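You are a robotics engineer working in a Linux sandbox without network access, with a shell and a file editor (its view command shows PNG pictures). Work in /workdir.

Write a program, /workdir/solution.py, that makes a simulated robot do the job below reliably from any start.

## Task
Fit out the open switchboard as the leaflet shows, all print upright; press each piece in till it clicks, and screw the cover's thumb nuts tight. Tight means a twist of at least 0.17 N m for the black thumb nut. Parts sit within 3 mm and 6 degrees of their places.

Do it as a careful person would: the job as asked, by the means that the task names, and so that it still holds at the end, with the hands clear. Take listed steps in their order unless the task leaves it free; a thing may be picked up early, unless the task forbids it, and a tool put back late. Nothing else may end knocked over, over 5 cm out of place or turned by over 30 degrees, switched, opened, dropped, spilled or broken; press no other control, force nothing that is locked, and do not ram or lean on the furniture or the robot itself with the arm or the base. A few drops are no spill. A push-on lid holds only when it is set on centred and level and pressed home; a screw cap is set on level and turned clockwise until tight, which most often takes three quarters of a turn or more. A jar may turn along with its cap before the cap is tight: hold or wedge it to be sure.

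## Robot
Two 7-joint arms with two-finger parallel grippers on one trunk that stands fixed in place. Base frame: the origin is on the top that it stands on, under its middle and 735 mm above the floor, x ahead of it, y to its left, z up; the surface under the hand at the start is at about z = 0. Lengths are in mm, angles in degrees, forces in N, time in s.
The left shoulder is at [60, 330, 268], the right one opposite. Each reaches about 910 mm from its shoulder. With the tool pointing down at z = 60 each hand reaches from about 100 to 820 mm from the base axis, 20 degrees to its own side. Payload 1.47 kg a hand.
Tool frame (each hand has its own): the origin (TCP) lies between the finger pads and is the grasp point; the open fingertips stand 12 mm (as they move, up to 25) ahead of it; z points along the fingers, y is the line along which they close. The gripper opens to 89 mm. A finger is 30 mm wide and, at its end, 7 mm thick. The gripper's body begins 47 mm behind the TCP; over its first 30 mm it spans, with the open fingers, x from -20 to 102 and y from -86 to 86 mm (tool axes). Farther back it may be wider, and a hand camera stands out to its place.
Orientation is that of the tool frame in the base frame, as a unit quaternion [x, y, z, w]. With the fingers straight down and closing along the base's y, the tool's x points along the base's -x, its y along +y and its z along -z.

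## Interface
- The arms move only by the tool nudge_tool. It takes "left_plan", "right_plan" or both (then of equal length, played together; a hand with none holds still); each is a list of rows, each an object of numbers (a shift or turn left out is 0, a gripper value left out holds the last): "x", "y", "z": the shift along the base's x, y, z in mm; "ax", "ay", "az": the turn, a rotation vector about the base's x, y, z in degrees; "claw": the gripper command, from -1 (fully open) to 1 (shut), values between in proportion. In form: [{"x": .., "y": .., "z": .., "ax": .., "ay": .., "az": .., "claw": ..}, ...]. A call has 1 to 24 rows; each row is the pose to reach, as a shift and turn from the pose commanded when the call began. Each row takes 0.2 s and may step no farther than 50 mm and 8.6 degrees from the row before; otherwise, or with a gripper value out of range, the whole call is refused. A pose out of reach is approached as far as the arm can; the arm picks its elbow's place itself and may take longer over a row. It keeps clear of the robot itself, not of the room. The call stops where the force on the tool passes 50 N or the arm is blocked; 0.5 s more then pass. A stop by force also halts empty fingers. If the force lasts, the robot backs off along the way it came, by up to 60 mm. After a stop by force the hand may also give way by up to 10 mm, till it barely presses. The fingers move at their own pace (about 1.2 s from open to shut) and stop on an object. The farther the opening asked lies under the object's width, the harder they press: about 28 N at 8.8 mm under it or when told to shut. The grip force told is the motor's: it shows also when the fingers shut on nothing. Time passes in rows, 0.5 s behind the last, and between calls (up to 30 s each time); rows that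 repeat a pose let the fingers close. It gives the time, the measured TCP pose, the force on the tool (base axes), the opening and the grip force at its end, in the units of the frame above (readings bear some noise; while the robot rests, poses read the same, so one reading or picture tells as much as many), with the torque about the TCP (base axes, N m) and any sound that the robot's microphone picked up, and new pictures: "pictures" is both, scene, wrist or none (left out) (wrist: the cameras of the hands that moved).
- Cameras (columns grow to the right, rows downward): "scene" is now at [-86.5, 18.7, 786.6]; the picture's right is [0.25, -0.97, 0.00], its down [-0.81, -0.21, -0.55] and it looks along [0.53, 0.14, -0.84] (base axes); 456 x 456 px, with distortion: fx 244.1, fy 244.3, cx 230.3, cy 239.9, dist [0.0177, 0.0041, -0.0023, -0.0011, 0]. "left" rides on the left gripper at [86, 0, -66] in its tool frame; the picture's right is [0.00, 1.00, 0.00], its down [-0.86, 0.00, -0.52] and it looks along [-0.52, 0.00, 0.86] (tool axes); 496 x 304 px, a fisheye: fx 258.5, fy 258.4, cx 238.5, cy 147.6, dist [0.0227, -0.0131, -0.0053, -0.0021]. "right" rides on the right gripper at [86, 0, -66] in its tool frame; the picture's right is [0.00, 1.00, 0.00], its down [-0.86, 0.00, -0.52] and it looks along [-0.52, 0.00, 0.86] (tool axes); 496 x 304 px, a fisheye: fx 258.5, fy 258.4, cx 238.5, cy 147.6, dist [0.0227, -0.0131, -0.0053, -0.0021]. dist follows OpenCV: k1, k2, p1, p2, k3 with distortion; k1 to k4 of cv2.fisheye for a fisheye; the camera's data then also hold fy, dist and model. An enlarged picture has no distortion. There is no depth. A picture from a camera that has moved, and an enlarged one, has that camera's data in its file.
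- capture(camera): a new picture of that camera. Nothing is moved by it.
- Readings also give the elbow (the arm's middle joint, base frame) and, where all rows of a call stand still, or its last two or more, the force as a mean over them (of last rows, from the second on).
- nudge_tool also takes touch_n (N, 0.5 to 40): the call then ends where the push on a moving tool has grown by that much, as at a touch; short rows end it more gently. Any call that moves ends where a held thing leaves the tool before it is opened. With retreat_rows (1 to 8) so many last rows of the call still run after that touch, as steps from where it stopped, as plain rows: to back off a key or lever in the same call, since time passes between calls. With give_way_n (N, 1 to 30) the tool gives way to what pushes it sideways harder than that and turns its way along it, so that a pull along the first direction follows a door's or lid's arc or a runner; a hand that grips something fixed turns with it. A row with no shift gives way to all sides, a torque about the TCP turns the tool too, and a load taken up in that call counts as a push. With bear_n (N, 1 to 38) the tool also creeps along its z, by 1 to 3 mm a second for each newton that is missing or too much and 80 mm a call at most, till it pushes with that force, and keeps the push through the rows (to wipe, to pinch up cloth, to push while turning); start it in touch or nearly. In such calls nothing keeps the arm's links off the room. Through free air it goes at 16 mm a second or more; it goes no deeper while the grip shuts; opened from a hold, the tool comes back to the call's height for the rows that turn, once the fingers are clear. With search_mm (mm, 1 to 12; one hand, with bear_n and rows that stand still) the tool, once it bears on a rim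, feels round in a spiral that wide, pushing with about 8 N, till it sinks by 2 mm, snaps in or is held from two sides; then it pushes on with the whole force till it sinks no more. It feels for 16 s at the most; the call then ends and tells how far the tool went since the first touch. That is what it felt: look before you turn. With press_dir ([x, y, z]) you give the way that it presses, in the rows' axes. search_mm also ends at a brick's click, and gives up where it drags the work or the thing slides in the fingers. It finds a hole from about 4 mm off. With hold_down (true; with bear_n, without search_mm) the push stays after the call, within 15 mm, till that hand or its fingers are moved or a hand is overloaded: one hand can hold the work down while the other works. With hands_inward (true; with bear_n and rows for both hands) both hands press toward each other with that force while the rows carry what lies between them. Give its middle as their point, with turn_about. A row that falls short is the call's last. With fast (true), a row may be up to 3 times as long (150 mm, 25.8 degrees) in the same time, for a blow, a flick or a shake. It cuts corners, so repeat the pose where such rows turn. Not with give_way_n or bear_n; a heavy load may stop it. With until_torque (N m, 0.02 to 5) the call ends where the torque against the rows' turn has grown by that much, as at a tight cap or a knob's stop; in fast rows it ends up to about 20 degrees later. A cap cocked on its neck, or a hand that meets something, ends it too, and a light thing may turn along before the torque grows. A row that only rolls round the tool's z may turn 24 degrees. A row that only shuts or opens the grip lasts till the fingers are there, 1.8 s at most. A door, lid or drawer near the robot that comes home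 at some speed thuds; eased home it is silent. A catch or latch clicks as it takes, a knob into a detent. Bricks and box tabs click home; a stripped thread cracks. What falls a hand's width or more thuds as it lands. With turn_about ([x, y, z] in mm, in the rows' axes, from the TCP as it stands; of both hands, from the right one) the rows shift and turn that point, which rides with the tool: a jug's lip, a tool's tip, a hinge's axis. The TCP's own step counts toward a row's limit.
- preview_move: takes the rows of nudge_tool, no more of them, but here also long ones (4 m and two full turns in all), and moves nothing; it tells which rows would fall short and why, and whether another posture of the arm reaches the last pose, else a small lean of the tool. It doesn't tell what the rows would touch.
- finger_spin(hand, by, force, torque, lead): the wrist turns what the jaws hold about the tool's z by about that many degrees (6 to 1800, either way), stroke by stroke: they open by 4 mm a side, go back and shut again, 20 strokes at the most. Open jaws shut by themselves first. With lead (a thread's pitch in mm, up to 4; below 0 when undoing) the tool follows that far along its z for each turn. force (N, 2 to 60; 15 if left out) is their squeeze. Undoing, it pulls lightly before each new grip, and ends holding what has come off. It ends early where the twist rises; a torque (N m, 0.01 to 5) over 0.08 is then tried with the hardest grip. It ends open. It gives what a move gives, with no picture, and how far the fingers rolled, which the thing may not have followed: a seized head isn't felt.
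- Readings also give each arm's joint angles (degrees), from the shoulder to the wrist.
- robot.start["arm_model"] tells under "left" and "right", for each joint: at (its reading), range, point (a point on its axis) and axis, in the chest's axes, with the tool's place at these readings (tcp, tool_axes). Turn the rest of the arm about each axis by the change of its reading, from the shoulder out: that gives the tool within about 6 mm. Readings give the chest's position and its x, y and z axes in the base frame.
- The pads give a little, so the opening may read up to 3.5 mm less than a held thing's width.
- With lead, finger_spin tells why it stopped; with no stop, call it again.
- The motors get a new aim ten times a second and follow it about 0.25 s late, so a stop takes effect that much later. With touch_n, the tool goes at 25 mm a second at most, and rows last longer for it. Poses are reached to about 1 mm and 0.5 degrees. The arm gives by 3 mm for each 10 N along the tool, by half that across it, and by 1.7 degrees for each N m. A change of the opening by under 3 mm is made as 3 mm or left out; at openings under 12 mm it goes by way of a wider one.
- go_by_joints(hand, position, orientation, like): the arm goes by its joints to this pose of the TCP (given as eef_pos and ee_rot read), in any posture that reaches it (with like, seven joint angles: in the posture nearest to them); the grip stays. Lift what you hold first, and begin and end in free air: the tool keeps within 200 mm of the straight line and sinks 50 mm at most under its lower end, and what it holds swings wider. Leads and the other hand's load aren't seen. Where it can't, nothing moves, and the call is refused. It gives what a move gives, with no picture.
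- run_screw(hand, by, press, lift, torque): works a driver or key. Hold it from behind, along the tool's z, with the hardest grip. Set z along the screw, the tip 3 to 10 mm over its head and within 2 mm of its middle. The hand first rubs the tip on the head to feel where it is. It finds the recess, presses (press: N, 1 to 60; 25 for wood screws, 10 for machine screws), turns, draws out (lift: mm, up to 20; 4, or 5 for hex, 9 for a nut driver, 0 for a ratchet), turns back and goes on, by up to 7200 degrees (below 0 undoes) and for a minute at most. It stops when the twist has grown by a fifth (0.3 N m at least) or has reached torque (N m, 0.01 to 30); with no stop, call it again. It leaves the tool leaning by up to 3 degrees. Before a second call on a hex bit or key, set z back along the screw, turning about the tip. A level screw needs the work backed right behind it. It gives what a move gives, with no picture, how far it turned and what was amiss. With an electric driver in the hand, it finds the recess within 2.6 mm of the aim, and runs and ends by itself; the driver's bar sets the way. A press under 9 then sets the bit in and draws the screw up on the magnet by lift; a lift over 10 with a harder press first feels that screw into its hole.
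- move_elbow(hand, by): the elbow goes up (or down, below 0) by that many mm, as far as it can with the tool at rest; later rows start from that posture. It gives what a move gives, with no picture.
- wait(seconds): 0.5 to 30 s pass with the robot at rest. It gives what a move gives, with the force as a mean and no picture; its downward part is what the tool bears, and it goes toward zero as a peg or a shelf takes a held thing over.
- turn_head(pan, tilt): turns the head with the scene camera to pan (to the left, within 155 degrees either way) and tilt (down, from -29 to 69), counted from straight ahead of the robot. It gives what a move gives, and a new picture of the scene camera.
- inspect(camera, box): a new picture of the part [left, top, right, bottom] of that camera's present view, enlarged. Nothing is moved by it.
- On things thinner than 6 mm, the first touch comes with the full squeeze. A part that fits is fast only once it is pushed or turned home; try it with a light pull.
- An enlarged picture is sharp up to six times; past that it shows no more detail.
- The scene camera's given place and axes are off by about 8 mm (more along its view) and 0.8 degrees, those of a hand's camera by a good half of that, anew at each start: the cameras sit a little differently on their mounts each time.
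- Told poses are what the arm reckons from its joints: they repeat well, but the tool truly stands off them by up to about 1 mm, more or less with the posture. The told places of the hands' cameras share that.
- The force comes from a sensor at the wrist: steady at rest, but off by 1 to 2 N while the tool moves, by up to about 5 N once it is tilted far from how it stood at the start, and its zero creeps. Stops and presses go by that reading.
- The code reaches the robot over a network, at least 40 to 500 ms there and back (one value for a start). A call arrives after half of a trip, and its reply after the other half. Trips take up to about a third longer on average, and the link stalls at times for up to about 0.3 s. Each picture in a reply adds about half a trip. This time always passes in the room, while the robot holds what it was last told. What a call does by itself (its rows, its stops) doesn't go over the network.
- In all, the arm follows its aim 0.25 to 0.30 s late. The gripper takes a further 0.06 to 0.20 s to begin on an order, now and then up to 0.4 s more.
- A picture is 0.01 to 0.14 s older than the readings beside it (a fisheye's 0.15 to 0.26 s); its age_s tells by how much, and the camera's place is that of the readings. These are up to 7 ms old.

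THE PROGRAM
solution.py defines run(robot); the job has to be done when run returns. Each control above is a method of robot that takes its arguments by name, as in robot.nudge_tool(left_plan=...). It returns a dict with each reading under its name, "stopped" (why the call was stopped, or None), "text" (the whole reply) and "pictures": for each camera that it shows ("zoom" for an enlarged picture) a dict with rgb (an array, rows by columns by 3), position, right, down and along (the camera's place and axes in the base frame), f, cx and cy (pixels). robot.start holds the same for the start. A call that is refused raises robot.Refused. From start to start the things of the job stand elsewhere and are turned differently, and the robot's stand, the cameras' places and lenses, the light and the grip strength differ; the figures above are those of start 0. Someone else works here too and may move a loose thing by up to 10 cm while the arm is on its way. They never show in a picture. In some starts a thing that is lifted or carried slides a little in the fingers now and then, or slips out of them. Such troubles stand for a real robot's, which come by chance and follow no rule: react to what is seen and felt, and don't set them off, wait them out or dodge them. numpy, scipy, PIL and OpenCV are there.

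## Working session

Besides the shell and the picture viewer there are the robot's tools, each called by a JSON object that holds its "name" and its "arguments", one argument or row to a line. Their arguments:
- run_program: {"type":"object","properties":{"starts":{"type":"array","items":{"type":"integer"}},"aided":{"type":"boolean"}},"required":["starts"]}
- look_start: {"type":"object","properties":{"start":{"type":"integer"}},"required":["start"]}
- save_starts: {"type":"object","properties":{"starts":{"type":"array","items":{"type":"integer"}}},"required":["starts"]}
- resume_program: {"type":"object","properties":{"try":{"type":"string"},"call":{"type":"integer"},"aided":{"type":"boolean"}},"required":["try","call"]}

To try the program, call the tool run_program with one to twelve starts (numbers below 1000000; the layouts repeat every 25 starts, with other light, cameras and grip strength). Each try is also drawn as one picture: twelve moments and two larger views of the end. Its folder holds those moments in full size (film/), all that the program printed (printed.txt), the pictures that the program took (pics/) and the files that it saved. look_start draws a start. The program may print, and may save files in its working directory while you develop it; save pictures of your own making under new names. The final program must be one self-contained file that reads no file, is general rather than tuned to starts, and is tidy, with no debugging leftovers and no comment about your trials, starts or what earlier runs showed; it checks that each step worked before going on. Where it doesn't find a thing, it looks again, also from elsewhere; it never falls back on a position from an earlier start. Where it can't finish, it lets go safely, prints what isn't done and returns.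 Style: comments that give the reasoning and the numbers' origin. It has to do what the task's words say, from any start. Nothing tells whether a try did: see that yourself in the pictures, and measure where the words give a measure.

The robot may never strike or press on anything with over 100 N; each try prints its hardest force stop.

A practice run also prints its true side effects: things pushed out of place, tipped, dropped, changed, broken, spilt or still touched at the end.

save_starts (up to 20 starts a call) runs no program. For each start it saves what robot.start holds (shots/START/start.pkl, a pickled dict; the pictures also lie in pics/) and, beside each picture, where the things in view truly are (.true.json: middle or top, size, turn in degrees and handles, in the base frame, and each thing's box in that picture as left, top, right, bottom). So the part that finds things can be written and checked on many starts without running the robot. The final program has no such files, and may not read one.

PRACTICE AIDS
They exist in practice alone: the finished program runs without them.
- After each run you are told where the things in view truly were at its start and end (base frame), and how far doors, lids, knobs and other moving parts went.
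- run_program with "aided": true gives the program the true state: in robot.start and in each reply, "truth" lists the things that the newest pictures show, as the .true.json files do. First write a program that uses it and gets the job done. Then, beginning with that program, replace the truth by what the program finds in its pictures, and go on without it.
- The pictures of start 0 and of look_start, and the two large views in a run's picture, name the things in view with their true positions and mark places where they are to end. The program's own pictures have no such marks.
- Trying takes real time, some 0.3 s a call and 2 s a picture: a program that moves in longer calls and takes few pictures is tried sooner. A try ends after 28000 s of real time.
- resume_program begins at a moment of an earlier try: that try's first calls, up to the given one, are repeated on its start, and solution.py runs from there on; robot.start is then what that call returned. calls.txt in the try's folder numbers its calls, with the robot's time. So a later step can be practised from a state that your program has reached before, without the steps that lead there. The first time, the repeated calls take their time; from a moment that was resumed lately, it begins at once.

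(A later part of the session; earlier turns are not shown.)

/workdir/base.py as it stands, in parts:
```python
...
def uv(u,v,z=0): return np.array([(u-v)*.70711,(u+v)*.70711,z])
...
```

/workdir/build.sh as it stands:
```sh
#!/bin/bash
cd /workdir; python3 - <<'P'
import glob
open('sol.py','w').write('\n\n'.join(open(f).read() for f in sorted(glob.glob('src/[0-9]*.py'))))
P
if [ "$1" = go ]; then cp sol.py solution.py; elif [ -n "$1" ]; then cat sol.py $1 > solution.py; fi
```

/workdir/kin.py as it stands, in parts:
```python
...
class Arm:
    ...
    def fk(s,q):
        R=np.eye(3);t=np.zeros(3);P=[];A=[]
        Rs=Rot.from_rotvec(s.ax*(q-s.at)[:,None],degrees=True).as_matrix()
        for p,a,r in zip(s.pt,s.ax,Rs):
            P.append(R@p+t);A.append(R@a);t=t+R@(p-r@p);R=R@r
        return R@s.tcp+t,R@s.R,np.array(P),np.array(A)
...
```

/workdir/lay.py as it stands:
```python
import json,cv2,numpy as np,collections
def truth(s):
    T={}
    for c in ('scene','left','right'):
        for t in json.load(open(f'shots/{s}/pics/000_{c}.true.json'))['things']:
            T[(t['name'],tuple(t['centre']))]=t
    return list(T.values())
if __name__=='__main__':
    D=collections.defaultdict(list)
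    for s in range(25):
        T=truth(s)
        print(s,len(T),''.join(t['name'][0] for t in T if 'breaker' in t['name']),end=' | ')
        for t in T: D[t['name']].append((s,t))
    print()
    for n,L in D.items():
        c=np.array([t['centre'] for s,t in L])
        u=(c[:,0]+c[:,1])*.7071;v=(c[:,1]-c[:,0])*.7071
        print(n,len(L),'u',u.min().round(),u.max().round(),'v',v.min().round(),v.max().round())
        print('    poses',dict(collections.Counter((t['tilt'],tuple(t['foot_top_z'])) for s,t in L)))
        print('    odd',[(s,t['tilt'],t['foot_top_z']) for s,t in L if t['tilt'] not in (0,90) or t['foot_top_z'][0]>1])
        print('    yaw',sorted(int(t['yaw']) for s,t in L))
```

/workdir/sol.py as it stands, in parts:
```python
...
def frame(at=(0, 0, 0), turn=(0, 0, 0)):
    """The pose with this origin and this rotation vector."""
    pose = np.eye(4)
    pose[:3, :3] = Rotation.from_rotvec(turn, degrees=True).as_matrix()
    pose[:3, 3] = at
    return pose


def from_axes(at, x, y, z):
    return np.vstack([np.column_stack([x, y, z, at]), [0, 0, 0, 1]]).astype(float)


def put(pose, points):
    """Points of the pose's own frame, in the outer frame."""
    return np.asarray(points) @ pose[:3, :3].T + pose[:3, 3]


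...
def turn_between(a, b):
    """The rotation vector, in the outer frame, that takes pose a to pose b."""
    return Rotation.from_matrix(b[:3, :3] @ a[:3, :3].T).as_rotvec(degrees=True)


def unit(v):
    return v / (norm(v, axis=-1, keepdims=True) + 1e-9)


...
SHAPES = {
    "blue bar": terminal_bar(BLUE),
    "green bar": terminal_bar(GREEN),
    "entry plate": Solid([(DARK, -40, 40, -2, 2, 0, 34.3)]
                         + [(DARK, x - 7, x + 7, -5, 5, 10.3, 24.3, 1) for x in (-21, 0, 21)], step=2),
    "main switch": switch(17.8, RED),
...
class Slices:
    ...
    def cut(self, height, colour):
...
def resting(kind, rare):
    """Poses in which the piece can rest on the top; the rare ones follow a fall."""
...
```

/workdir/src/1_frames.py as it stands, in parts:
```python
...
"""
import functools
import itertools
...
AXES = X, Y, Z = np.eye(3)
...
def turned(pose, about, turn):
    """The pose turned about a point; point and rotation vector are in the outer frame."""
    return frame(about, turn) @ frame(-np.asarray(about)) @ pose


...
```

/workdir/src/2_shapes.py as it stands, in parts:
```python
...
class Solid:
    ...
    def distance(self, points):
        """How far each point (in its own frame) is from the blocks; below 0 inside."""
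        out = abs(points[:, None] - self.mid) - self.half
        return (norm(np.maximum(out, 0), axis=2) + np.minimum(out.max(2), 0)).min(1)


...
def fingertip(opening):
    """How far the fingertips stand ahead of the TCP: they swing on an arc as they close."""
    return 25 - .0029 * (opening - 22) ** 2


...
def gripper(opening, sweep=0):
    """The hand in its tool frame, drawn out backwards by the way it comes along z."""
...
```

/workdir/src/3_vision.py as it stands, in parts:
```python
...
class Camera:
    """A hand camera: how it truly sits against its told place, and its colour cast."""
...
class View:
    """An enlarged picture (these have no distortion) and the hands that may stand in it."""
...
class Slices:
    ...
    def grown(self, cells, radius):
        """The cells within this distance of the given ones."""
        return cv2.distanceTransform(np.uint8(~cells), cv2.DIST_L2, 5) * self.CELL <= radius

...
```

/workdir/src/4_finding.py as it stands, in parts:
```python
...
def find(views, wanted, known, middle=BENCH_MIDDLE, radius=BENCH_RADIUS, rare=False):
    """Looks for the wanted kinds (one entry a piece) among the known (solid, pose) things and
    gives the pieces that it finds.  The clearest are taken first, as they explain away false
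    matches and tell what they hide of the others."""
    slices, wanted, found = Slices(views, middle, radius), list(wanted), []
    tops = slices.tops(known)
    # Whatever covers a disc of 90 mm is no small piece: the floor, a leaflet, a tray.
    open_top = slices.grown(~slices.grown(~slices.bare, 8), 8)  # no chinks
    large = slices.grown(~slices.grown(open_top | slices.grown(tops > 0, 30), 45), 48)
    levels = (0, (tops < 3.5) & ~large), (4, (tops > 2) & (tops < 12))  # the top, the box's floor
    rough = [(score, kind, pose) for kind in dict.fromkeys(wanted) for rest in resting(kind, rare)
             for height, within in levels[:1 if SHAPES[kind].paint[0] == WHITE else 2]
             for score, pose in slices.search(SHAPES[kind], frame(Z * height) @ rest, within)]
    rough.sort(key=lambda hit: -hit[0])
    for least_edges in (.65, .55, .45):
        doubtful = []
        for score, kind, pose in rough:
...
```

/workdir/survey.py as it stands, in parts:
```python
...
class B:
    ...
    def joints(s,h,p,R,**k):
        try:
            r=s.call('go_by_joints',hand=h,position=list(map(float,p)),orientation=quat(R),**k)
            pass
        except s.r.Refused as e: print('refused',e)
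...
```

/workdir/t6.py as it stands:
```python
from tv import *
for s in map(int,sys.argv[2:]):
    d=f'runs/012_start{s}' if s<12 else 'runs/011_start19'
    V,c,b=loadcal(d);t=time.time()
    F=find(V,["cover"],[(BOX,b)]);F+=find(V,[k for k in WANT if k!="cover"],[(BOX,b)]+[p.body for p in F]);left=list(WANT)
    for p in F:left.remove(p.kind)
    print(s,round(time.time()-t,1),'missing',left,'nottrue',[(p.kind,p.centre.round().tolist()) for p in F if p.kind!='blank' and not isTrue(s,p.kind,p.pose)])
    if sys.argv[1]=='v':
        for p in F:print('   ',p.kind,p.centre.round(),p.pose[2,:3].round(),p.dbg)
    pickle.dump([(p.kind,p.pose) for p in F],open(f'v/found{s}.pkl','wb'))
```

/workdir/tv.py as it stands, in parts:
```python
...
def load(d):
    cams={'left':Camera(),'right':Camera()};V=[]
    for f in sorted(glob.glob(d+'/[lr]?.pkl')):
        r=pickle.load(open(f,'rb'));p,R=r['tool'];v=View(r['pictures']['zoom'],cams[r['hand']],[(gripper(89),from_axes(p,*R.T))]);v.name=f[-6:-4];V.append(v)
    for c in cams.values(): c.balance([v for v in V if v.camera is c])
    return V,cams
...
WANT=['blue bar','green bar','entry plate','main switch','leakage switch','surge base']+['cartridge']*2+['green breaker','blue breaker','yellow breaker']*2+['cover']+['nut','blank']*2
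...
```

View /workdir/v/a.png

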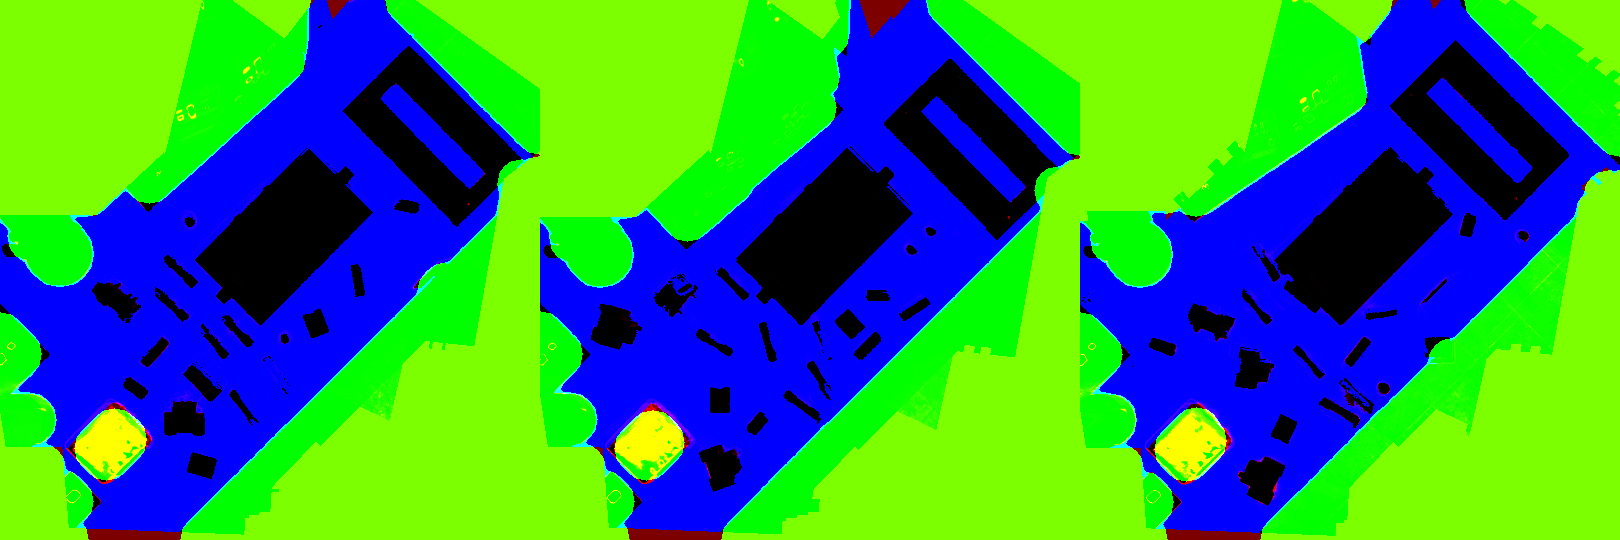

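```bash
cd /workdir && python3 - <<'P'
s=open('src/4_finding.py').read()
s=s.replace('''    open_top = slices.grown(~slices.grown(~slices.bare, 8), 8)  # no chinks
    large = slices.grown(~slices.grown(open_top | slices.grown(tops > 0, 30), 45), 48)''','''    large = slices.grown(~slices.grown(slices.bare | slices.grown(tops > 0, 30), 45), 45)
    large |= slices.grown(large & (slices.cut(0, RUST) > .9), 22)  # the tray's wall is much like the plate''')
open('src/4_finding.py','w').write(s)
P
./build.sh; (python3 t6.py q 7 3 > v/o1.txt & python3 t6.py q 10 19 > v/o2.txt; wait; cat v/o1.txt v/o2.txt)
python3 - <<'P'
import pickle,numpy as np
np.set_printoptions(precision=2,suppress=True,linewidth=200)
st=pickle.load(open('shots/7/start.pkl','rb'));print(st.keys());print(st['arm_model']);print(st['text'][:1500])
from kin import Arm
for h in('left','right'):
    a=Arm(st,h);r=a.fk(np.zeros(7));print(r)
p=st['pictures']['left'];print({k:v for k,v in p.items() if k!='rgb'})
P
cat runs/013*/calls.txt | head -30; cat solution.py | head -60
```

```text
7 24.2 missing [] nottrue [('nut', [717.0, 375.0, 8.0])]
3 31.4 missing [] nottrue [('nut', [665.0, 476.0, 8.0])]
10 29.0 missing [] nottrue [('nut', [320.0, 394.0, 8.0])]
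19 19.8 missing [] nottrue [('nut', [658.0, 322.0, 8.0])]
dict_keys(['stopped', 'text', 'time_s', 'left_eef_pos', 'left_ee_rot', 'left_ft_force', 'left_moment', 'left_opening', 'left_grasp_force', 'left_joint angles', 'left_elbow', 'right_eef_pos', 'right_ee_rot', 'right_ft_force', 'right_moment', 'right_opening', 'right_grasp_force', 'right_joint angles', 'right_elbow', 'chest position', 'chest axes', 'head pan, tilt', 'pictures', 'arm_model'])
{'left': {'at': [-54.98, -22.25, 25.91, 114.0, 9.52, 86.24, 148.57], 'range': [[-175.0, 175.0], [-116.0, 118.0], [-175.0, 175.0], [-3.0, 181.0], [-175.0, 175.0], [-95.0, 178.0], [-175.0, 175.0]], 'point': [[60.0, 330.0, 0.0], [60.0, 330.0, 0.0], [-3.7, 239.1, 271.2], [40.2, 261.8, 289.1], [342.9, 431.4, 343.0], [342.9, 431.4, 343.0], [407.8, 471.1, 246.1]], 'axis': [[0.0, 0.0, -1.0], [-0.819, 0.5738, 0.0], [0.2173, 0.3101, -0.9255], [-0.5045, 0.8474, 0.1655], [-0.8518, -0.5199, 0.0652], [-0.521, 0.8536, 0.0004], [-0.0001, -0.0005, 1.0]], 'slides': [False, False, False, False, False, False, False], 'tcp': [407.8, 471.2, 96.3], 'tool_axes': [[-1.0, 0.0006, -0.0001], [0.0006, 1.0, 0.0005], [0.0001, 0.0005, -1.0]]}, 'right': {'at': [41.99, 3.05, 6.32, 104.2, -0.35, 72.75, -131.63], 'range': [[-175.0, 175.0], [-116.0, 118.0], [-175.0, 175.0], [-3.0, 181.0], [-175.0, 175.0], [-95.0, 178.0], [-175.0, 175.0]], 'point': [[60.0, -330.0, 0.0], [60.0, -330.0, 0.0], [71.6, -319.6, 292.6], [106.5, -280.4, 289.8], [339.2, -18.9, 262.4], [339.2, -18.9, 262.4], [389.7, 37.9, 165.4]], 'axis': [[0.0, 0.0, 1.0], [-0.669, 0.7433, 0.0], [0.0396, 0.0356, 0.9986], [-0.7466, 0.6653, 0.0059], [0.6341, 0.7143, -0.2962], [-0.7478, 0.6639, 0.0001], [0.0002, 0.0003, -1.0]], 'slides': [False, False, False, False, False, False, False], 'tcp': [389.7, 38.0, 15.6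], 'tool_axes': [[-1.0, -0.0004, -0.0002], [-0.0004, 1.0, 0.0003], [0.0002, 0.0003, -1.0]]}}
time_s: 0.0
left_eef_pos: [407.5, 471.4, 364.2]
left_ee_rot: [0.0, 1.0, 0.0, 0.0]
left_ft_force: [0.0, 0.0, 0.0]
left_moment: [0.0, 0.0, 0.0]
left_opening: 88.9
left_grasp_force: 0.1
left_joint angles: [-55.0, -22.3, 25.9, 114.0, 9.5, 86.2, 148.6]
left_elbow: [40.1, 262.2, 557.1]
right_eef_pos: [389.5, 38.1, 283.7]
right_ee_rot: [0.0, 1.0, 0.0, 0.0]
right_ft_force: [0.0, 0.0, 0.0]
right_moment: [0.0, 0.0, 0.0]
right_opening: 88.9
right_grasp_force: 0.1
right_joint angles: [42.0, 3.1, 6.3, 104.2, -0.3, 72.7, -131.6]
right_elbow: [107.1, -280.0, 558.0]
chest position: [-0.1, 0.0, 267.9]
chest axes: [[1.0, 0.0004, 0.0], [-0.0004, 1.0, 0.0], [0.0, 0.0, 1.0]]
head pan, tilt: [9.5, 59.1]
(array([ -41.18,  330.03, 1150.12]), array([[-1., -0., -0.],
       [ 0., -1.,  0.],
       [-0.,  0.,  1.]]), array([[  59.9 ,  330.  ,  267.9 ],
       [  59.9 ,  330.  ,  267.9 ],
       [  59.86,  330.01,  560.94],
       [ 112.42,  330.06,  560.92],
       [  34.9 ,  330.  ,  903.4 ],
       [  34.9 ,  330.  ,  903.4 ],
       [ -41.15,  330.05, 1000.32]]), array([[ 0.,  0., -1.],
       [-0.,  1.,  0.],
       [ 0., -0., -1.],
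       [ 0.,  1., -0.],
       [ 0., -0., -1.],
       [ 0.,  1., -0.],
       [ 0., -0., -1.]]))
(array([ -41.08, -330.08, 1150.17]), array([[-1.,  0., -0.],
       [-0., -1., -0.],
       [-0., -0.,  1.]]), array([[  59.9 , -330.  ,  267.9 ],
       [  59.9 , -330.  ,  267.9 ],
       [  59.89, -330.03,  560.91],
       [ 112.45, -330.03,  560.89],
       [  34.93, -329.95,  903.34],
       [  34.93, -329.95,  903.34],
       [ -41.05, -330.01, 1000.37]]), array([[ 0.,  0.,  1.],
       [ 0.,  1.,  0.],
       [ 0., -0.,  1.],
       [ 0.,  1.,  0.],
       [-0.,  0.,  1.],
       [ 0.,  1., -0.],
       [-0., -0.,  1.]]))
{'position': array([322.2, 471.3, 430.6]), 'right': array([0., 1., 0.]), 'down': array([ 0.86, -0.  ,  0.52]), 'along': array([ 0.52,  0.  , -0.86]), 'f': 258.5, 'cx': 238.5, 'cy': 147.6, 'fy': 258.4, 'dist': array([ 0.02, -0.01, -0.01, -0.  ]), 'model': 'fisheye', 'age_s': 0.197}
1 1.1 s wait
2 2.3 s nudge_tool
3 3.4 s nudge_tool
4 4.8 s move_elbow
5 8.2 s go_by_joints
6 12.6 s go_by_joints
7 14.0 s go_by_joints
8 16.6 s go_by_joints
9 23.6 s go_by_joints
10 26.8 s go_by_joints
11 27.8 s go_by_joints
12 29.9 s go_by_joints
13 31.9 s go_by_joints
14 33.1 s nudge_tool
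15 34.3 s nudge_tool
import numpy as np, pickle, cv2
from scipy.spatial.transform import Rotation as Rot
DOWN=np.array([[-1,0,0],[0,1,0],[0,0,-1.]])
def Rz(a): return Rot.from_euler('z',a,degrees=True).as_matrix()
def Ry(a): return Rot.from_euler('y',a,degrees=True).as_matrix()
def Rx(a): return Rot.from_euler('x',a,degrees=True).as_matrix()
def down(yaw,tilt=0): return Rz(yaw)@Ry(-tilt)@DOWN
def quat(R): return Rot.from_matrix(R).as_quat().tolist()
class B:
    def __init__(s,robot):
        s.r=robot; s.last=robot.start; s.n=0
    def pose(s,h):
        return np.array(s.last[h+'_eef_pos']),Rot.from_quat(s.last[h+'_ee_rot']).as_matrix()
    def call(s,name,**k):
        r=getattr(s.r,name)(**k)
        if 'left_eef_pos' in r: s.last=r
        return r
    def joints(s,h,p,R,**k):
        try:
            r=s.call('go_by_joints',hand=h,position=list(map(float,p)),orientation=quat(R),**k)
            pass
        except s.r.Refused as e: print('refused',e)
    def move(s,h,p,R=None,claw=None,step=45,**k):
        p0,R0=s.pose(h)
        if R is None:R=R0
        d=np.array(p,float)-p0; rv=Rot.from_matrix(R@R0.T).as_rotvec(degrees=True)
        n=max(1,int(np.ceil(max(np.linalg.norm(d)/step,np.linalg.norm(rv)/8))))
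        rows=[]
        for i in range(1,n+1):
            a=d*i/n;b=rv*i/n
            row=dict(x=a[0],y=a[1],z=a[2],ax=b[0],ay=b[1],az=b[2])
            if claw is not None: row['claw']=claw
            rows.append({q:float(w) for q,w in row.items()})
        r=s.call('nudge_tool',**{h+'_plan':rows},**k)
        pass
        return r
    def save(s,name,r):
        pickle.dump(r,open(name+'.pkl','wb'))
        for c,p in r['pictures'].items():
            cv2.imwrite(f'{name}_{c}.png',p['rgb'][:,:,::-1])
CAMP=np.array([86.,0,-66])
def fish(p,P):
    q=(np.atleast_2d(P)-p['position'])@np.array([p['right'],p['down'],p['along']]).T
    r=np.hypot(q[:,0],q[:,1])+1e-9; t=np.arctan2(r,q[:,2]); k=p['dist']
    td=t*(1+k[0]*t**2+k[1]*t**4+k[2]*t**6+k[3]*t**8)
    return np.c_[q[:,0]/r*td*p['f']+p['cx'],q[:,1]/r*td*p['fy']+p['cy']]
def uv(u,v,z=0): return np.array([(u-v)*.70711,(u+v)*.70711,z])
class C(B):
    def __init__(s,robot):
        B.__init__(s,robot); s.cam={}
        for h in('left','right'):
            p=robot.start['pictures'][h]; t,R=s.pose(h)
            s.cam[h]=(R.T@(p['position']-t),R.T@np.array([p['right'],p['down'],p['along']]).T,p)
    def now(s,h):
        t,R=s.pose(h); c,A,p=s.cam[h]; A=R@A
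        return dict(p,position=t+R@c,right=A[:,0],down=A[:,1],along=A[:,2])
    def aim(s,target,dist,yaw,lean,up=8):
        # camera `dist` from target, sight line leaning `lean` from vertical; target `up` deg above picture centre
        R=down(yaw,lean-31+up); d=Rz(yaw)@np.array([np.sin(np.radians(lean)),0,-np.cos(np.radians(lean))])
        return np.array(target)-d*dist-R@CAMP,R
```

```bash
cd /workdir && cat > src/5_arms.py <<'P'
# ---------------------------------------------------------------------------------------------
# The arms.
# ---------------------------------------------------------------------------------------------
WIDEST = 89  # the gripper's opening
CAMERA_AT, CAMERA_LEAN = np.array([86, 0, -66]), 31  # in the tool frame, looking back across it


class Trouble(Exception):
    """A step didn't work.  The hands are cleared and it is tried afresh."""


def pointing_down(at, yaw):
    """The tool pose with the fingers down and the camera looking towards this yaw."""
    return frame(at, Z * yaw) @ frame(turn=Y * 180)


def backed(pose, by):
    return pose @ frame(-Z * by)


def viewpoint(eye, target, yaw):
    """The tool pose that puts its camera at eye, with target 8 degrees above the picture's
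    middle, since the fingers hide the lower part."""
    sight = unit(np.subtract(target, eye))
    lean = unit(np.cross(-Z, sight)) * np.degrees(np.arccos(-sight[2]))
    return frame(eye, lean) @ pointing_down((0, 0, 0), yaw) @ frame(turn=Y * (CAMERA_LEAN - 8)) @ frame(-CAMERA_AT)


class Arm:
    def __init__(self, rig, side):
        self.rig, self.side, self.camera = rig, side, Camera()
        self.piece = self.hold = None  # what it carries, and how
        start = rig.robot.start
        model, chest = start["arm_model"][side], from_axes(start["chest position"], *start["chest axes"])
        self.points, self.axes = put(chest, model["point"]), unit(model["axis"] @ chest[:3, :3].T)
        self.at, self.tool = np.array(model["at"]), chest @ from_axes(model["tcp"], *model["tool_axes"])
        self.lens = start["pictures"][side]

    def reading(self, name):
        return np.array(self.rig.last[f"{self.side}_{name}"], float)

    @property
    def pose(self):
        return frame(self.reading("eef_pos"), Rotation.from_quat(self.reading("ee_rot")).as_rotvec(degrees=True))

    @property
    def body(self):
        return gripper(round(float(self.reading("opening")))), self.pose

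    def chain(self, angles):
        """The tool's pose at these joint angles, and how it moves with each (per radian)."""
        turns = Rotation.from_rotvec(self.axes * (angles - self.at)[:, None], degrees=True).as_matrix()
        pose, link, points, axes = np.eye(4), np.eye(4), [], []
        for point, axis, turn in zip(self.points, self.axes, turns):
            points.append(put(pose, point))
            axes.append(pose[:3, :3] @ axis)
            link[:3, :3], link[:3, 3] = turn, point - turn @ point
            pose = pose @ link
        pose = pose @ self.tool
        return pose, np.c_[np.cross(axes, pose[:3, 3] - points), axes].T

    def posture(self, goal, spare=0):
        """Joint angles for this pose with the elbow straight above the arm's line, or None.
        Left to itself the elbow wanders, till the shoulder's housing meets a leaflet."""
        x, y, _ = put(goal, -Z * 247) - self.points[0]  # 247 is from the wrist to the TCP
        angles = np.array([np.degrees(np.arctan2(y, x)) * self.axes[0, 2], 0, 0, 100, 0, 80, 0.])
        weights = np.repeat([1 / 400, 1], 3)
        for _ in range(25):
            pose, moves = self.chain(angles)
            turn = turn_between(pose, goal)
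            if abs(turn @ pose[:3, 2]) > 30:
                angles[6] += turn @ moves[3:, 6]
                continue
            miss = np.r_[goal[:3, 3] - pose[:3, 3], np.radians(turn)] * weights
            if norm(miss) < 1e-3:
                break
            moves = moves * weights[:, None] * [1, 1, 0, 1, 1, 1, 1]
            step = np.degrees(moves.T @ np.linalg.solve(moves @ moves.T + 1e-3 * np.eye(6), miss))
            angles += step * min(1, 30 / abs(step).max())
        else:
            return None
        angles = (angles + 180) % 360 - 180
        # The first two limits keep the shoulder off the leaflets behind the bench; the others
        # stay clear of the joints' ends and of a stretched elbow or wrist.
        low, high = np.array([[-70, -55, -1, 33, -120, 12, -170], [125, 110, 1, 168, 120, 165, 170]])
        spare = spare * (high > 1)
        return angles if ((angles > low + spare) & (angles < high - spare)).all() else None
P
./build.sh; cat > t11.py <<'P'
from tv import *
from base import uv
class R:pass
rig=R();rig.robot=R();rig.robot.start=rig.last=pickle.load(open('shots/7/start.pkl','rb'))
L,Rr=Arm(rig,'left'),Arm(rig,'right')
for z in (28,70,120,170,220):
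    for d in range(760,600,-2):
        if L.posture(pointing_down((60+d,330,z),100)) is not None:break
    for e in range(100,400,5):
        if L.posture(pointing_down((60+e*.7,330-e*.7,z),100)) is not None:break
    print(z,d,e)
D=[]
for s in range(25):
    t=[t for t in truth(s) if 'cover' in t['name']][0];p=frame([*t['centre'][:2],0],Z*t['yaw'])
    D.append((round(min(norm(put(p,[k*70+o,k*60,0])[:2]-[60,330]) for k in(1,-1) for o in(-10,10))),s))
print(sorted(D))
rng=np.random.default_rng(0);S=[];t=time.time()
for _ in range(300):
    a,b=[pointing_down(uv(rng.uniform(137,800),rng.uniform(-360,50),175),rng.uniform(0,360)) for _ in range(2)]
    qa,qb=L.posture(a),L.posture(b)
    if qa is None or qb is None:continue
    P=np.array([L.chain(q)[0][:3,3] for q in np.linspace(qa,qb,11)]);d=unit(b[:3,3]-a[:3,3])
    S.append((175-P[:,2].min(),P[:,2].max()-175,norm(np.cross(P-a[:3,3],d),axis=1).max()))
print(len(S),np.percentile(S,[50,90,100],axis=0),(time.time()-t)/600)
for h,c,t,y in [(L,(830,-50,420),(930,-110),-45),(L,(830,-80,440),(640,-100),-110),(L,(760,-230,450),(760,-230),-190),(L,(620,-100,450),(620,-100),135),(L,(560,-260,450),(560,-230),135),(L,(370,-270,450),(350,-220),135),(L,(400,-110,450),(380,-30),135),(L,(640,30,440),(620,-120),-200),(Rr,(370,-160,400),(620,-100),30),(Rr,(450,-250,430),(620,-100),-30),(Rr,(180,-290,440),(200,-220),0),(Rr,(190,-130,440),(230,-10),0)]:
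    g=viewpoint(uv(*c),uv(*t),y);print(h.side,g[:3,3].round(),h.posture(g))
print(Rr.posture(pointing_down((260,-380,330),0)),Rr.posture(pointing_down((260,-380,330),120)))
P
python3 t11.py
```

```text
28 722 280
70 720 275
120 714 255
170 704 215
220 690 220
[(617, 16), (628, 23), (630, 20), (632, 19), (636, 0), (645, 15), (650, 1), (652, 9), (653, 3), (654, 4), (654, 12), (656, 21), (659, 11), (659, 17), (660, 24), (665, 14), (666, 18), (668, 6), (669, 2), (669, 5), (669, 13), (682, 8), (684, 7), (691, 10), (694, 22)]
229 [[  0.02   6.37  26.03]
 [  0.05  43.42  84.03]
 [  0.35  92.35 162.71]] 0.0012280098597208659
left [684. 520. 336.] [ -9.39  40.52   0.    44.11 -19.82  93.6  126.71]
left [604. 454. 374.] [-10.68  26.38   0.    56.6   -4.66 102.93  56.97]
left [647. 384. 356.] [ -7.44   4.65   0.    98.22   8.19  55.36 -20.83]
left [471. 405. 356.] [-21.23 -20.58   0.   121.23  22.22  71.05 -72.01]
left [538. 254. 359.] [  3.59 -10.89   0.   112.11  13.89  64.83 -45.8 ]
left [405. 113. 362.] [ 28.6  -26.08   0.   124.83   7.61  66.06 -18.08]
left [309. 251. 367.] [  8.84 -50.31   0.   136.6    9.58  84.68 -35.81]
left [401. 466. 336.] [-43.75 -33.78   0.   139.09  42.04  70.25 -74.82]
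right [444. 212. 346.] [  50.37   32.5     0.     56.64   12.53   80.43 -163.68]
right [544. 161. 335.] [  31.69   42.51    0.     49.37   42.85   85.68 -126.  ]
right [378. -64. 343.] [  27.75    3.51    0.     94.64   19.76  102.78 -153.1 ]
right [268.  67. 343.] [  45.82   -0.33    0.    102.34   30.93   90.7  -140.29]
[-14.08 -54.4    0.   141.35  -0.    93.05 165.94] [-14.05 -54.4    0.   141.35  -0.    93.05  45.97]
```

```bash
cd /workdir && cat >> src/5_arms.py <<'P'

    def reaches(self, *goals):
        return all(self.posture(goal) is not None for goal in goals)

    def balls(self, angles):
        """The arm as balls of about 55 mm radius: its links, and the shoulder's housing with
        the side of the upper arm that it carries."""
        pose, points, axes = self.chain(angles)
        housing = points[1] - 72 * axes[1]
        corners = [points[0] * [1, 1, 0], points[1], housing, (housing + points[2] - 72 * axes[1]) / 2,
                   points[3], points[5], points[6], put(pose, -Z * 100)]
        return np.vstack([np.linspace(a, b, 6) for a, b in zip(corners, corners[1:])])

    def travel(self, goal):
        """A long way, by the joints.  Between two poses above the pieces it never dips."""
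        angles = self.posture(goal)
        if angles is None:
            raise Trouble(f"the {self.side} hand can't reach {goal[:3, 3].round()}")
        try:
            self.rig.call("go_by_joints", hand=self.side, position=goal[:3, 3].tolist(), like=angles.tolist(),
                          orientation=Rotation.from_matrix(goal[:3, :3]).as_quat().tolist())
        except self.rig.robot.Refused as refusal:
            # A wide swing strays too far from the straight line; two halves don't.
            if abs(angles - self.reading("joint angles")).max() < 25:
                raise Trouble(str(refusal)) from None
            self.travel(self.chain((angles + self.reading("joint angles")) / 2 * [1, 1, 0, 1, 1, 1, 1])[0])
            self.travel(goal)
        self.check_arrival(goal)

    def glide(self, *goals, pace=40, opening=None, **options):
        """Straight lines through the goals, with rows of at most pace mm; gives the reply."""
        here = start = self.pose
        rows = []
        for goal in goals:
            ends = [np.r_[pose[:3, 3] - start[:3, 3], turn_between(start, pose)] for pose in (here, goal)]
            step = ends[1] - ends[0]
            count = int(max(norm(step[:3]) / pace, norm(step[3:]) / 8)) + 1
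            rows += [dict(zip(("x", "y", "z", "ax", "ay", "az"), row.tolist()))
                     for row in np.linspace(*ends, count + 1)[1:]]
            here = goal
        if opening is not None:
            rows[0]["claw"] = claw(opening)
        return self.rig.call("nudge_tool", **{f"{self.side}_plan": rows}, **options)

    def move(self, *goals, **options):
        """A glide through free air."""
        self.glide(*goals, **options)
        self.check_arrival(goals[-1])

    def check_arrival(self, goal):
        self.check_grip()
        if norm(self.pose[:3, 3] - goal[:3, 3]) > 5:
            raise Trouble(f"the {self.side} hand stopped short: {self.rig.last['stopped']}")

    def check_grip(self):
        """The pads give, so a held thing reads up to 3.5 mm under its width."""
        if self.piece and self.reading("opening") < max(self.hold.width - 5, 1):
            piece, self.piece = self.piece, None
            piece.pose = self.pose @ inv(self.hold.pose)
            self.rig.dropped.append(piece)
            raise Trouble(f"the {piece.kind} has left the fingers")

    def stand(self, rows=1, opening=None, **options):
        """Rows that stay in place, to work the fingers or to press."""
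        row = {"z": 0.} if opening is None else {"claw": claw(opening)}
        return self.rig.call("nudge_tool", **{f"{self.side}_plan": [row] * rows}, **options)

    def look(self, target=None, half=110):
        """An enlarged view round the target.  The lens is near enough to an ideal fisheye
        (a pixel for each 1/f radian) to aim with."""
        middle = np.array([238, 110.])
        if target is not None:
            x, y, z = put(inv(self.pose @ frame(CAMERA_AT, -Y * CAMERA_LEAN)), target)
            middle = [self.lens["cx"], self.lens["cy"]] \
                + self.lens["f"] * np.arctan2(np.hypot(x, y), z) * unit(np.array([y, -x]))
        left, top = np.clip(middle - half, 0, np.array(self.lens["rgb"].shape[1::-1]) - 2 * half).astype(int).tolist()
        reply = self.rig.robot.inspect(camera=self.side, box=[left, top, left + 2 * half, top + 2 * half])
        return View(reply["pictures"]["zoom"], self.camera, [arm.body for arm in self.rig.arms])


def claw(opening):
    return float(np.clip(1 - 2 * opening / WIDEST, -1, 1))


def arms_apart(first, second):
    """The room between two sets of an arm's balls."""
    return norm(first[:, None] - second, axis=2).min() - 110


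class Rig:
    """The robot with its last readings."""

    def __init__(self, robot):
        self.robot, self.last, self.dropped = robot, robot.start, []
        self.arms = self.left, self.right = Arm(self, "left"), Arm(self, "right")

    def call(self, name, **arguments):
        self.last = getattr(self.robot, name)(**arguments)
        return self.last
P
python3 - <<'P'
s=open('/workdir/src/5_arms.py').read()
s=s.replace('''"""The tool's pose at these joint angles, and how it moves with each (per radian)."""''','''"""The tool's pose at these joint angles, and a point on each joint's axis and that axis."""''')
s=s.replace('''        pose = pose @ self.tool
        return pose, np.c_[np.cross(axes, pose[:3, 3] - points), axes].T
''','''        return pose @ self.tool, np.array(points), np.array(axes)
''')
s=s.replace("            pose, moves = self.chain(angles)","            pose, points, axes = self.chain(angles)").replace("turn @ moves[3:, 6]","turn @ axes[6]")
s=s.replace("            moves = moves * weights[:, None] * [1, 1, 0, 1, 1, 1, 1]","            moves = (np.c_[np.cross(axes, pose[:3, 3] - points), axes] * weights).T * [1, 1, 0, 1, 1, 1, 1]")
s=s.replace("def posture(self, goal, spare=0):","def posture(self, goal):").replace('''        spare = spare * (high > 1)
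        return angles if ((angles > low + spare) & (angles < high - spare)).all() else None''','''        return angles if ((angles > low) & (angles < high)).all() else None''')
open('/workdir/src/5_arms.py','w').write(s)
P
cat > src/6_holds.py <<'P'
# ---------------------------------------------------------------------------------------------
# Ways to hold a piece.
# ---------------------------------------------------------------------------------------------
Hold = collections.namedtuple("Hold", "pose width merit")  # the tool's pose in the piece's frame

# The holds to fit a piece with, all from above and closing along y: width, height of the
# fingertips and places of the pads' middle.  The tips stay just above whatever is beside the
# piece in its seat.  The 30 mm pads are wider than a slot, so on narrow pieces they stand out
# on the side where the rail is still empty.
FITTING = {
    "bar": (11, 7.5, [(0, 0), (-10, 0), (10, 0)]),
    "plate": (4, 25.5, [(0, 0), (-10, 0), (10, 0)]),
    "switch": (44.8, 45.5, [(1, 0)]),
    "base": (45, 45.2, [(1, 0)]),
    "cartridge": (38.8, 36, [(8, 0)]),
    "breaker": (44.8, 45.5, [(8.5, 0)]),
    "cover": (7, 5, [(-62, -60), (62, 60)]),
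    "nut": (25, 3.5, [(0, 0)]),
    "blank": (44.8, 11.5, [(8.5, 0)]),
}


def symmetries(kind):
    """The turns that leave a piece as it was."""
    if kind == "nut":
        return [frame(turn=Z * yaw) for yaw in range(0, 180, 30)]
    if kind.endswith(("switch", "breaker", "base", "cover")):
        return [np.eye(4)]
    axes = [0 * Z, Z] + [X, Y] * (kind == "entry plate")
    return [turned(np.eye(4), SHAPES[kind].centre, axis * 180) for axis in axes]


def fitting_holds(kind):
    width, tip, places = FITTING[kind.split()[-1]]
    return [Hold(pointing_down((x, y, tip + fingertip(width)), yaw), width, -abs(x) / 50)
            for x, y in places for yaw in (0, 180)]


def upmost(pose):
    """The piece's own axis that points most nearly up."""
    axis = abs(pose[2, :3]).argmax()
    return tuple(AXES[axis] * np.sign(pose[2, axis]))


@functools.cache
def carrying_holds(kind, up):
    """Holds on a piece that rests with this axis up, the best first: the pads on two opposite
    faces, near the middle, and never on a lever.  Leaning ones add reach."""
    solid, up = SHAPES[kind], np.array(up)
    local, normals, paint, area = solid.faces
    floor, height = (solid.skin @ up).min(), np.ptp(solid.skin @ up)
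    tips = sorted({max(2., round(height - depth)) for depth in (14, 28, 50)})
    yaws = range(0, 360, 45 if kind == "nut" else 90)
    holds = []
    for yaw, lean, offset, tip in itertools.product(yaws, (0, -22, 22, -42, 42), range(-24, 25, 8), tips):
        closing = put(frame(turn=up * yaw), np.roll(up, 1))
        side = np.cross(closing, -up)
        corner = 15 * abs(np.sin(np.radians(lean)))  # a leaning pad's corner is lower than its middle
        at = solid.centre + offset * side + (floor + tip + corner - solid.centre @ up) * up
        pose = from_axes(at, side, closing, -up) @ frame(turn=Y * lean)
        x, y, z = put(inv(pose), local).T
        between = (abs(x) < 15) & (z < 0) & (z > -39)
        if not between.any():
            continue
        low, high = y[between].min(), y[between].max()
        pads = [between & (abs(y - end) < .6) & (abs(normals @ closing) > .9) for end in (low, high)]
        grip = min(area[pad].sum() for pad in pads)
        if grip < 45 or high - low > WIDEST - 8 or (paint[pads[0] | pads[1]][:, None] != solid.paint[0]).mean() > .3:
            continue
        first, second = (np.average(local[pad], 0, area[pad]) for pad in pads)
        width = round(high - low, 1)
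        pose = backed(pose @ frame(Y * (low + high) / 2), fingertip(width))
        if norm(np.cross(second - first, closing)) < 4 and clearance(pose, width + 3, solid.skin) > 1:
            askew = abs(((first + second) / 2 - solid.centre) @ side)
            holds.append(Hold(pose, width, min(grip / 300, 1) - askew / 25 - abs(offset) / 100 - abs(lean) / 60))
    return sorted(holds, key=lambda hold: -hold.merit)


def clearance(tool, opening, points):
    """How near the hand comes to the points on its way in along z; 20 at the most."""
    hand, points = gripper(round(min(opening, WIDEST)), 100), put(inv(tool), points)
    points = points[((points > hand.low - 20) & (points < hand.high + 20)).all(1)]
    return hand.distance(points).min(initial=20)
P
sed -i 's/^import functools/import collections\nimport functools/' src/1_frames.py; ./build.sh
cat > t11.py <<'P'
from tv import *
for kind in dict.fromkeys(WANT):
    if kind=='cover' or kind[:4] in('blue','yell','leak'):continue
    for rest in resting(kind,True):
        t=time.time();H=carrying_holds(kind,upmost(rest))
        print(kind,upmost(rest),len(H),round(time.time()-t,1),sorted({h.width for h in H}),[(h.width,h.pose[:3,3].round().tolist(),round(float(h.merit),2)) for h in H[:1]])
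P
python3 t11.py | sed 's/np.float64//g'
```

```text
green bar ((0.0), (0.0), (1.0)) 184 0.2 [(11.0), (64.0)] [((11.0), [0.0, 0.0, 27.0], 1.0)]
green bar ((0.0), (1.0), (0.0)) 22 0.0 [(64.0)] [((64.0), [-0.0, 16.0, 11.0], 0.35)]
green bar ((1.0), (0.0), (0.0)) 122 0.2 [(11.0)] [((11.0), [29.0, 0.0, 11.0], 0.9)]
entry plate ((0.0), (0.0), (1.0)) 256 0.8 [(4.0), (10.0), (80.0)] [((10.0), [0.0, 0.0, 27.0], 0.65)]
entry plate ((0.0), (1.0), (0.0)) 24 0.1 [(34.3), (80.0)] [((80.0), [-0.0, 12.0, 17.0], 0.41)]
entry plate ((1.0), (0.0), (0.0)) 170 0.5 [(4.0), (10.0), (34.3)] [((10.0), [37.0, 0.0, 17.0], 0.65)]
main switch ((0.0), (0.0), (1.0)) 308 0.8 [(35.6), (44.8), (80.0)] [((35.6), [0.0, 0.0, 70.0], 1.0)]
main switch ((1.0), (0.0), (0.0)) 192 0.7 [(44.8), (80.0)] [((80.0), [5.0, 0.0, 45.0], 0.9)]
main switch ((-1.0), (-0.0), (-0.0)) 192 0.7 [(44.8), (80.0)] [((80.0), [-5.0, 0.0, 45.0], 0.9)]
main switch ((0.0), (1.0), (0.0)) 208 0.6 [(35.6), (44.0)] [((44.0), [0.0, 50.0, 22.0], 1.0)]
main switch ((-0.0), (-1.0), (-0.0)) 208 0.6 [(35.6), (44.0)] [((44.0), [0.0, -50.0, 22.0], 1.0)]
surge base ((0.0), (0.0), (1.0)) 252 1.2 [(35.6), (45.0), (80.0)] [((35.6), [0.0, 0.0, 30.0], 1.0)]
surge base ((1.0), (0.0), (0.0)) 236 1.0 [(38.0), (56.0), (80.0)] [((80.0), [19.0, 0.0, 28.0], 0.96)]
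surge base ((-1.0), (-0.0), (-0.0)) 236 1.1 [(38.0), (56.0), (80.0)] [((80.0), [-19.0, 0.0, 28.0], 0.96)]
surge base ((0.0), (1.0), (0.0)) 212 0.7 [(35.6), (44.0)] [((44.0), [0.0, 50.0, 22.0], 1.0)]
surge base ((-0.0), (-1.0), (-0.0)) 212 0.8 [(35.6), (44.0)] [((44.0), [0.0, -50.0, 22.0], 1.0)]
surge base ((-0.0), (-0.0), (-1.0)) 310 1.5 [(35.6), (80.0)] [((35.6), [0.0, 0.0, 26.0], 1.0)]
cartridge ((0.0), (0.0), (1.0)) 264 0.3 [(13.8), (38.8)] [((13.8), [0.0, 0.0, 47.0], 1.0)]
cartridge ((1.0), (0.0), (0.0)) 124 0.1 [(38.8), (49.8)] [((49.8), [18.0, -0.0, 25.0], 1.0)]
cartridge ((0.0), (1.0), (0.0)) 336 0.4 [(13.8), (49.8)] [((49.8), [0.0, 5.0, 25.0], 1.0)]
green breaker ((0.0), (0.0), (1.0)) 272 0.6 [(17.6), (44.8), (80.0)] [((17.6), [0.0, 0.0, 71.0], 1.0)]
green breaker ((1.0), (0.0), (0.0)) 122 0.3 [(44.8), (80.0)] [((80.0), [8.0, 0.0, 37.0], 0.86)]
green breaker ((-1.0), (-0.0), (-0.0)) 122 0.3 [(44.8), (80.0)] [((80.0), [-8.0, 0.0, 37.0], 0.86)]
green breaker ((0.0), (1.0), (0.0)) 186 0.4 [(17.6), (44.0)] [((17.6), [-0.0, 37.0, 37.0], 0.93)]
green breaker ((-0.0), (-1.0), (-0.0)) 186 0.4 [(17.6), (44.0)] [((17.6), [0.0, -37.0, 37.0], 0.93)]
nut ((0.0), (0.0), (1.0)) 288 0.3 [(24.7), (24.8), (25.0)] [((25.0), [0.0, 0.0, 27.0], 0.58)]
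nut ((1.0), (0.0), (0.0)) 152 0.2 [(17.0), (25.0)] [((17.0), [14.0, 0.0, 8.0], 1.0)]
blank ((0.0), (0.0), (1.0)) 156 0.3 [(17.0), (44.8)] [((17.0), [0.0, 0.0, 34.0], 1.0)]
blank ((1.0), (0.0), (0.0)) 144 0.3 [(23.0), (44.8)] [((23.0), [18.0, 0.0, 12.0], 1.0)]
blank ((0.0), (1.0), (0.0)) 242 0.5 [(17.0), (23.0)] [((23.0), [0.0, 24.0, 12.0], 1.0)]
```

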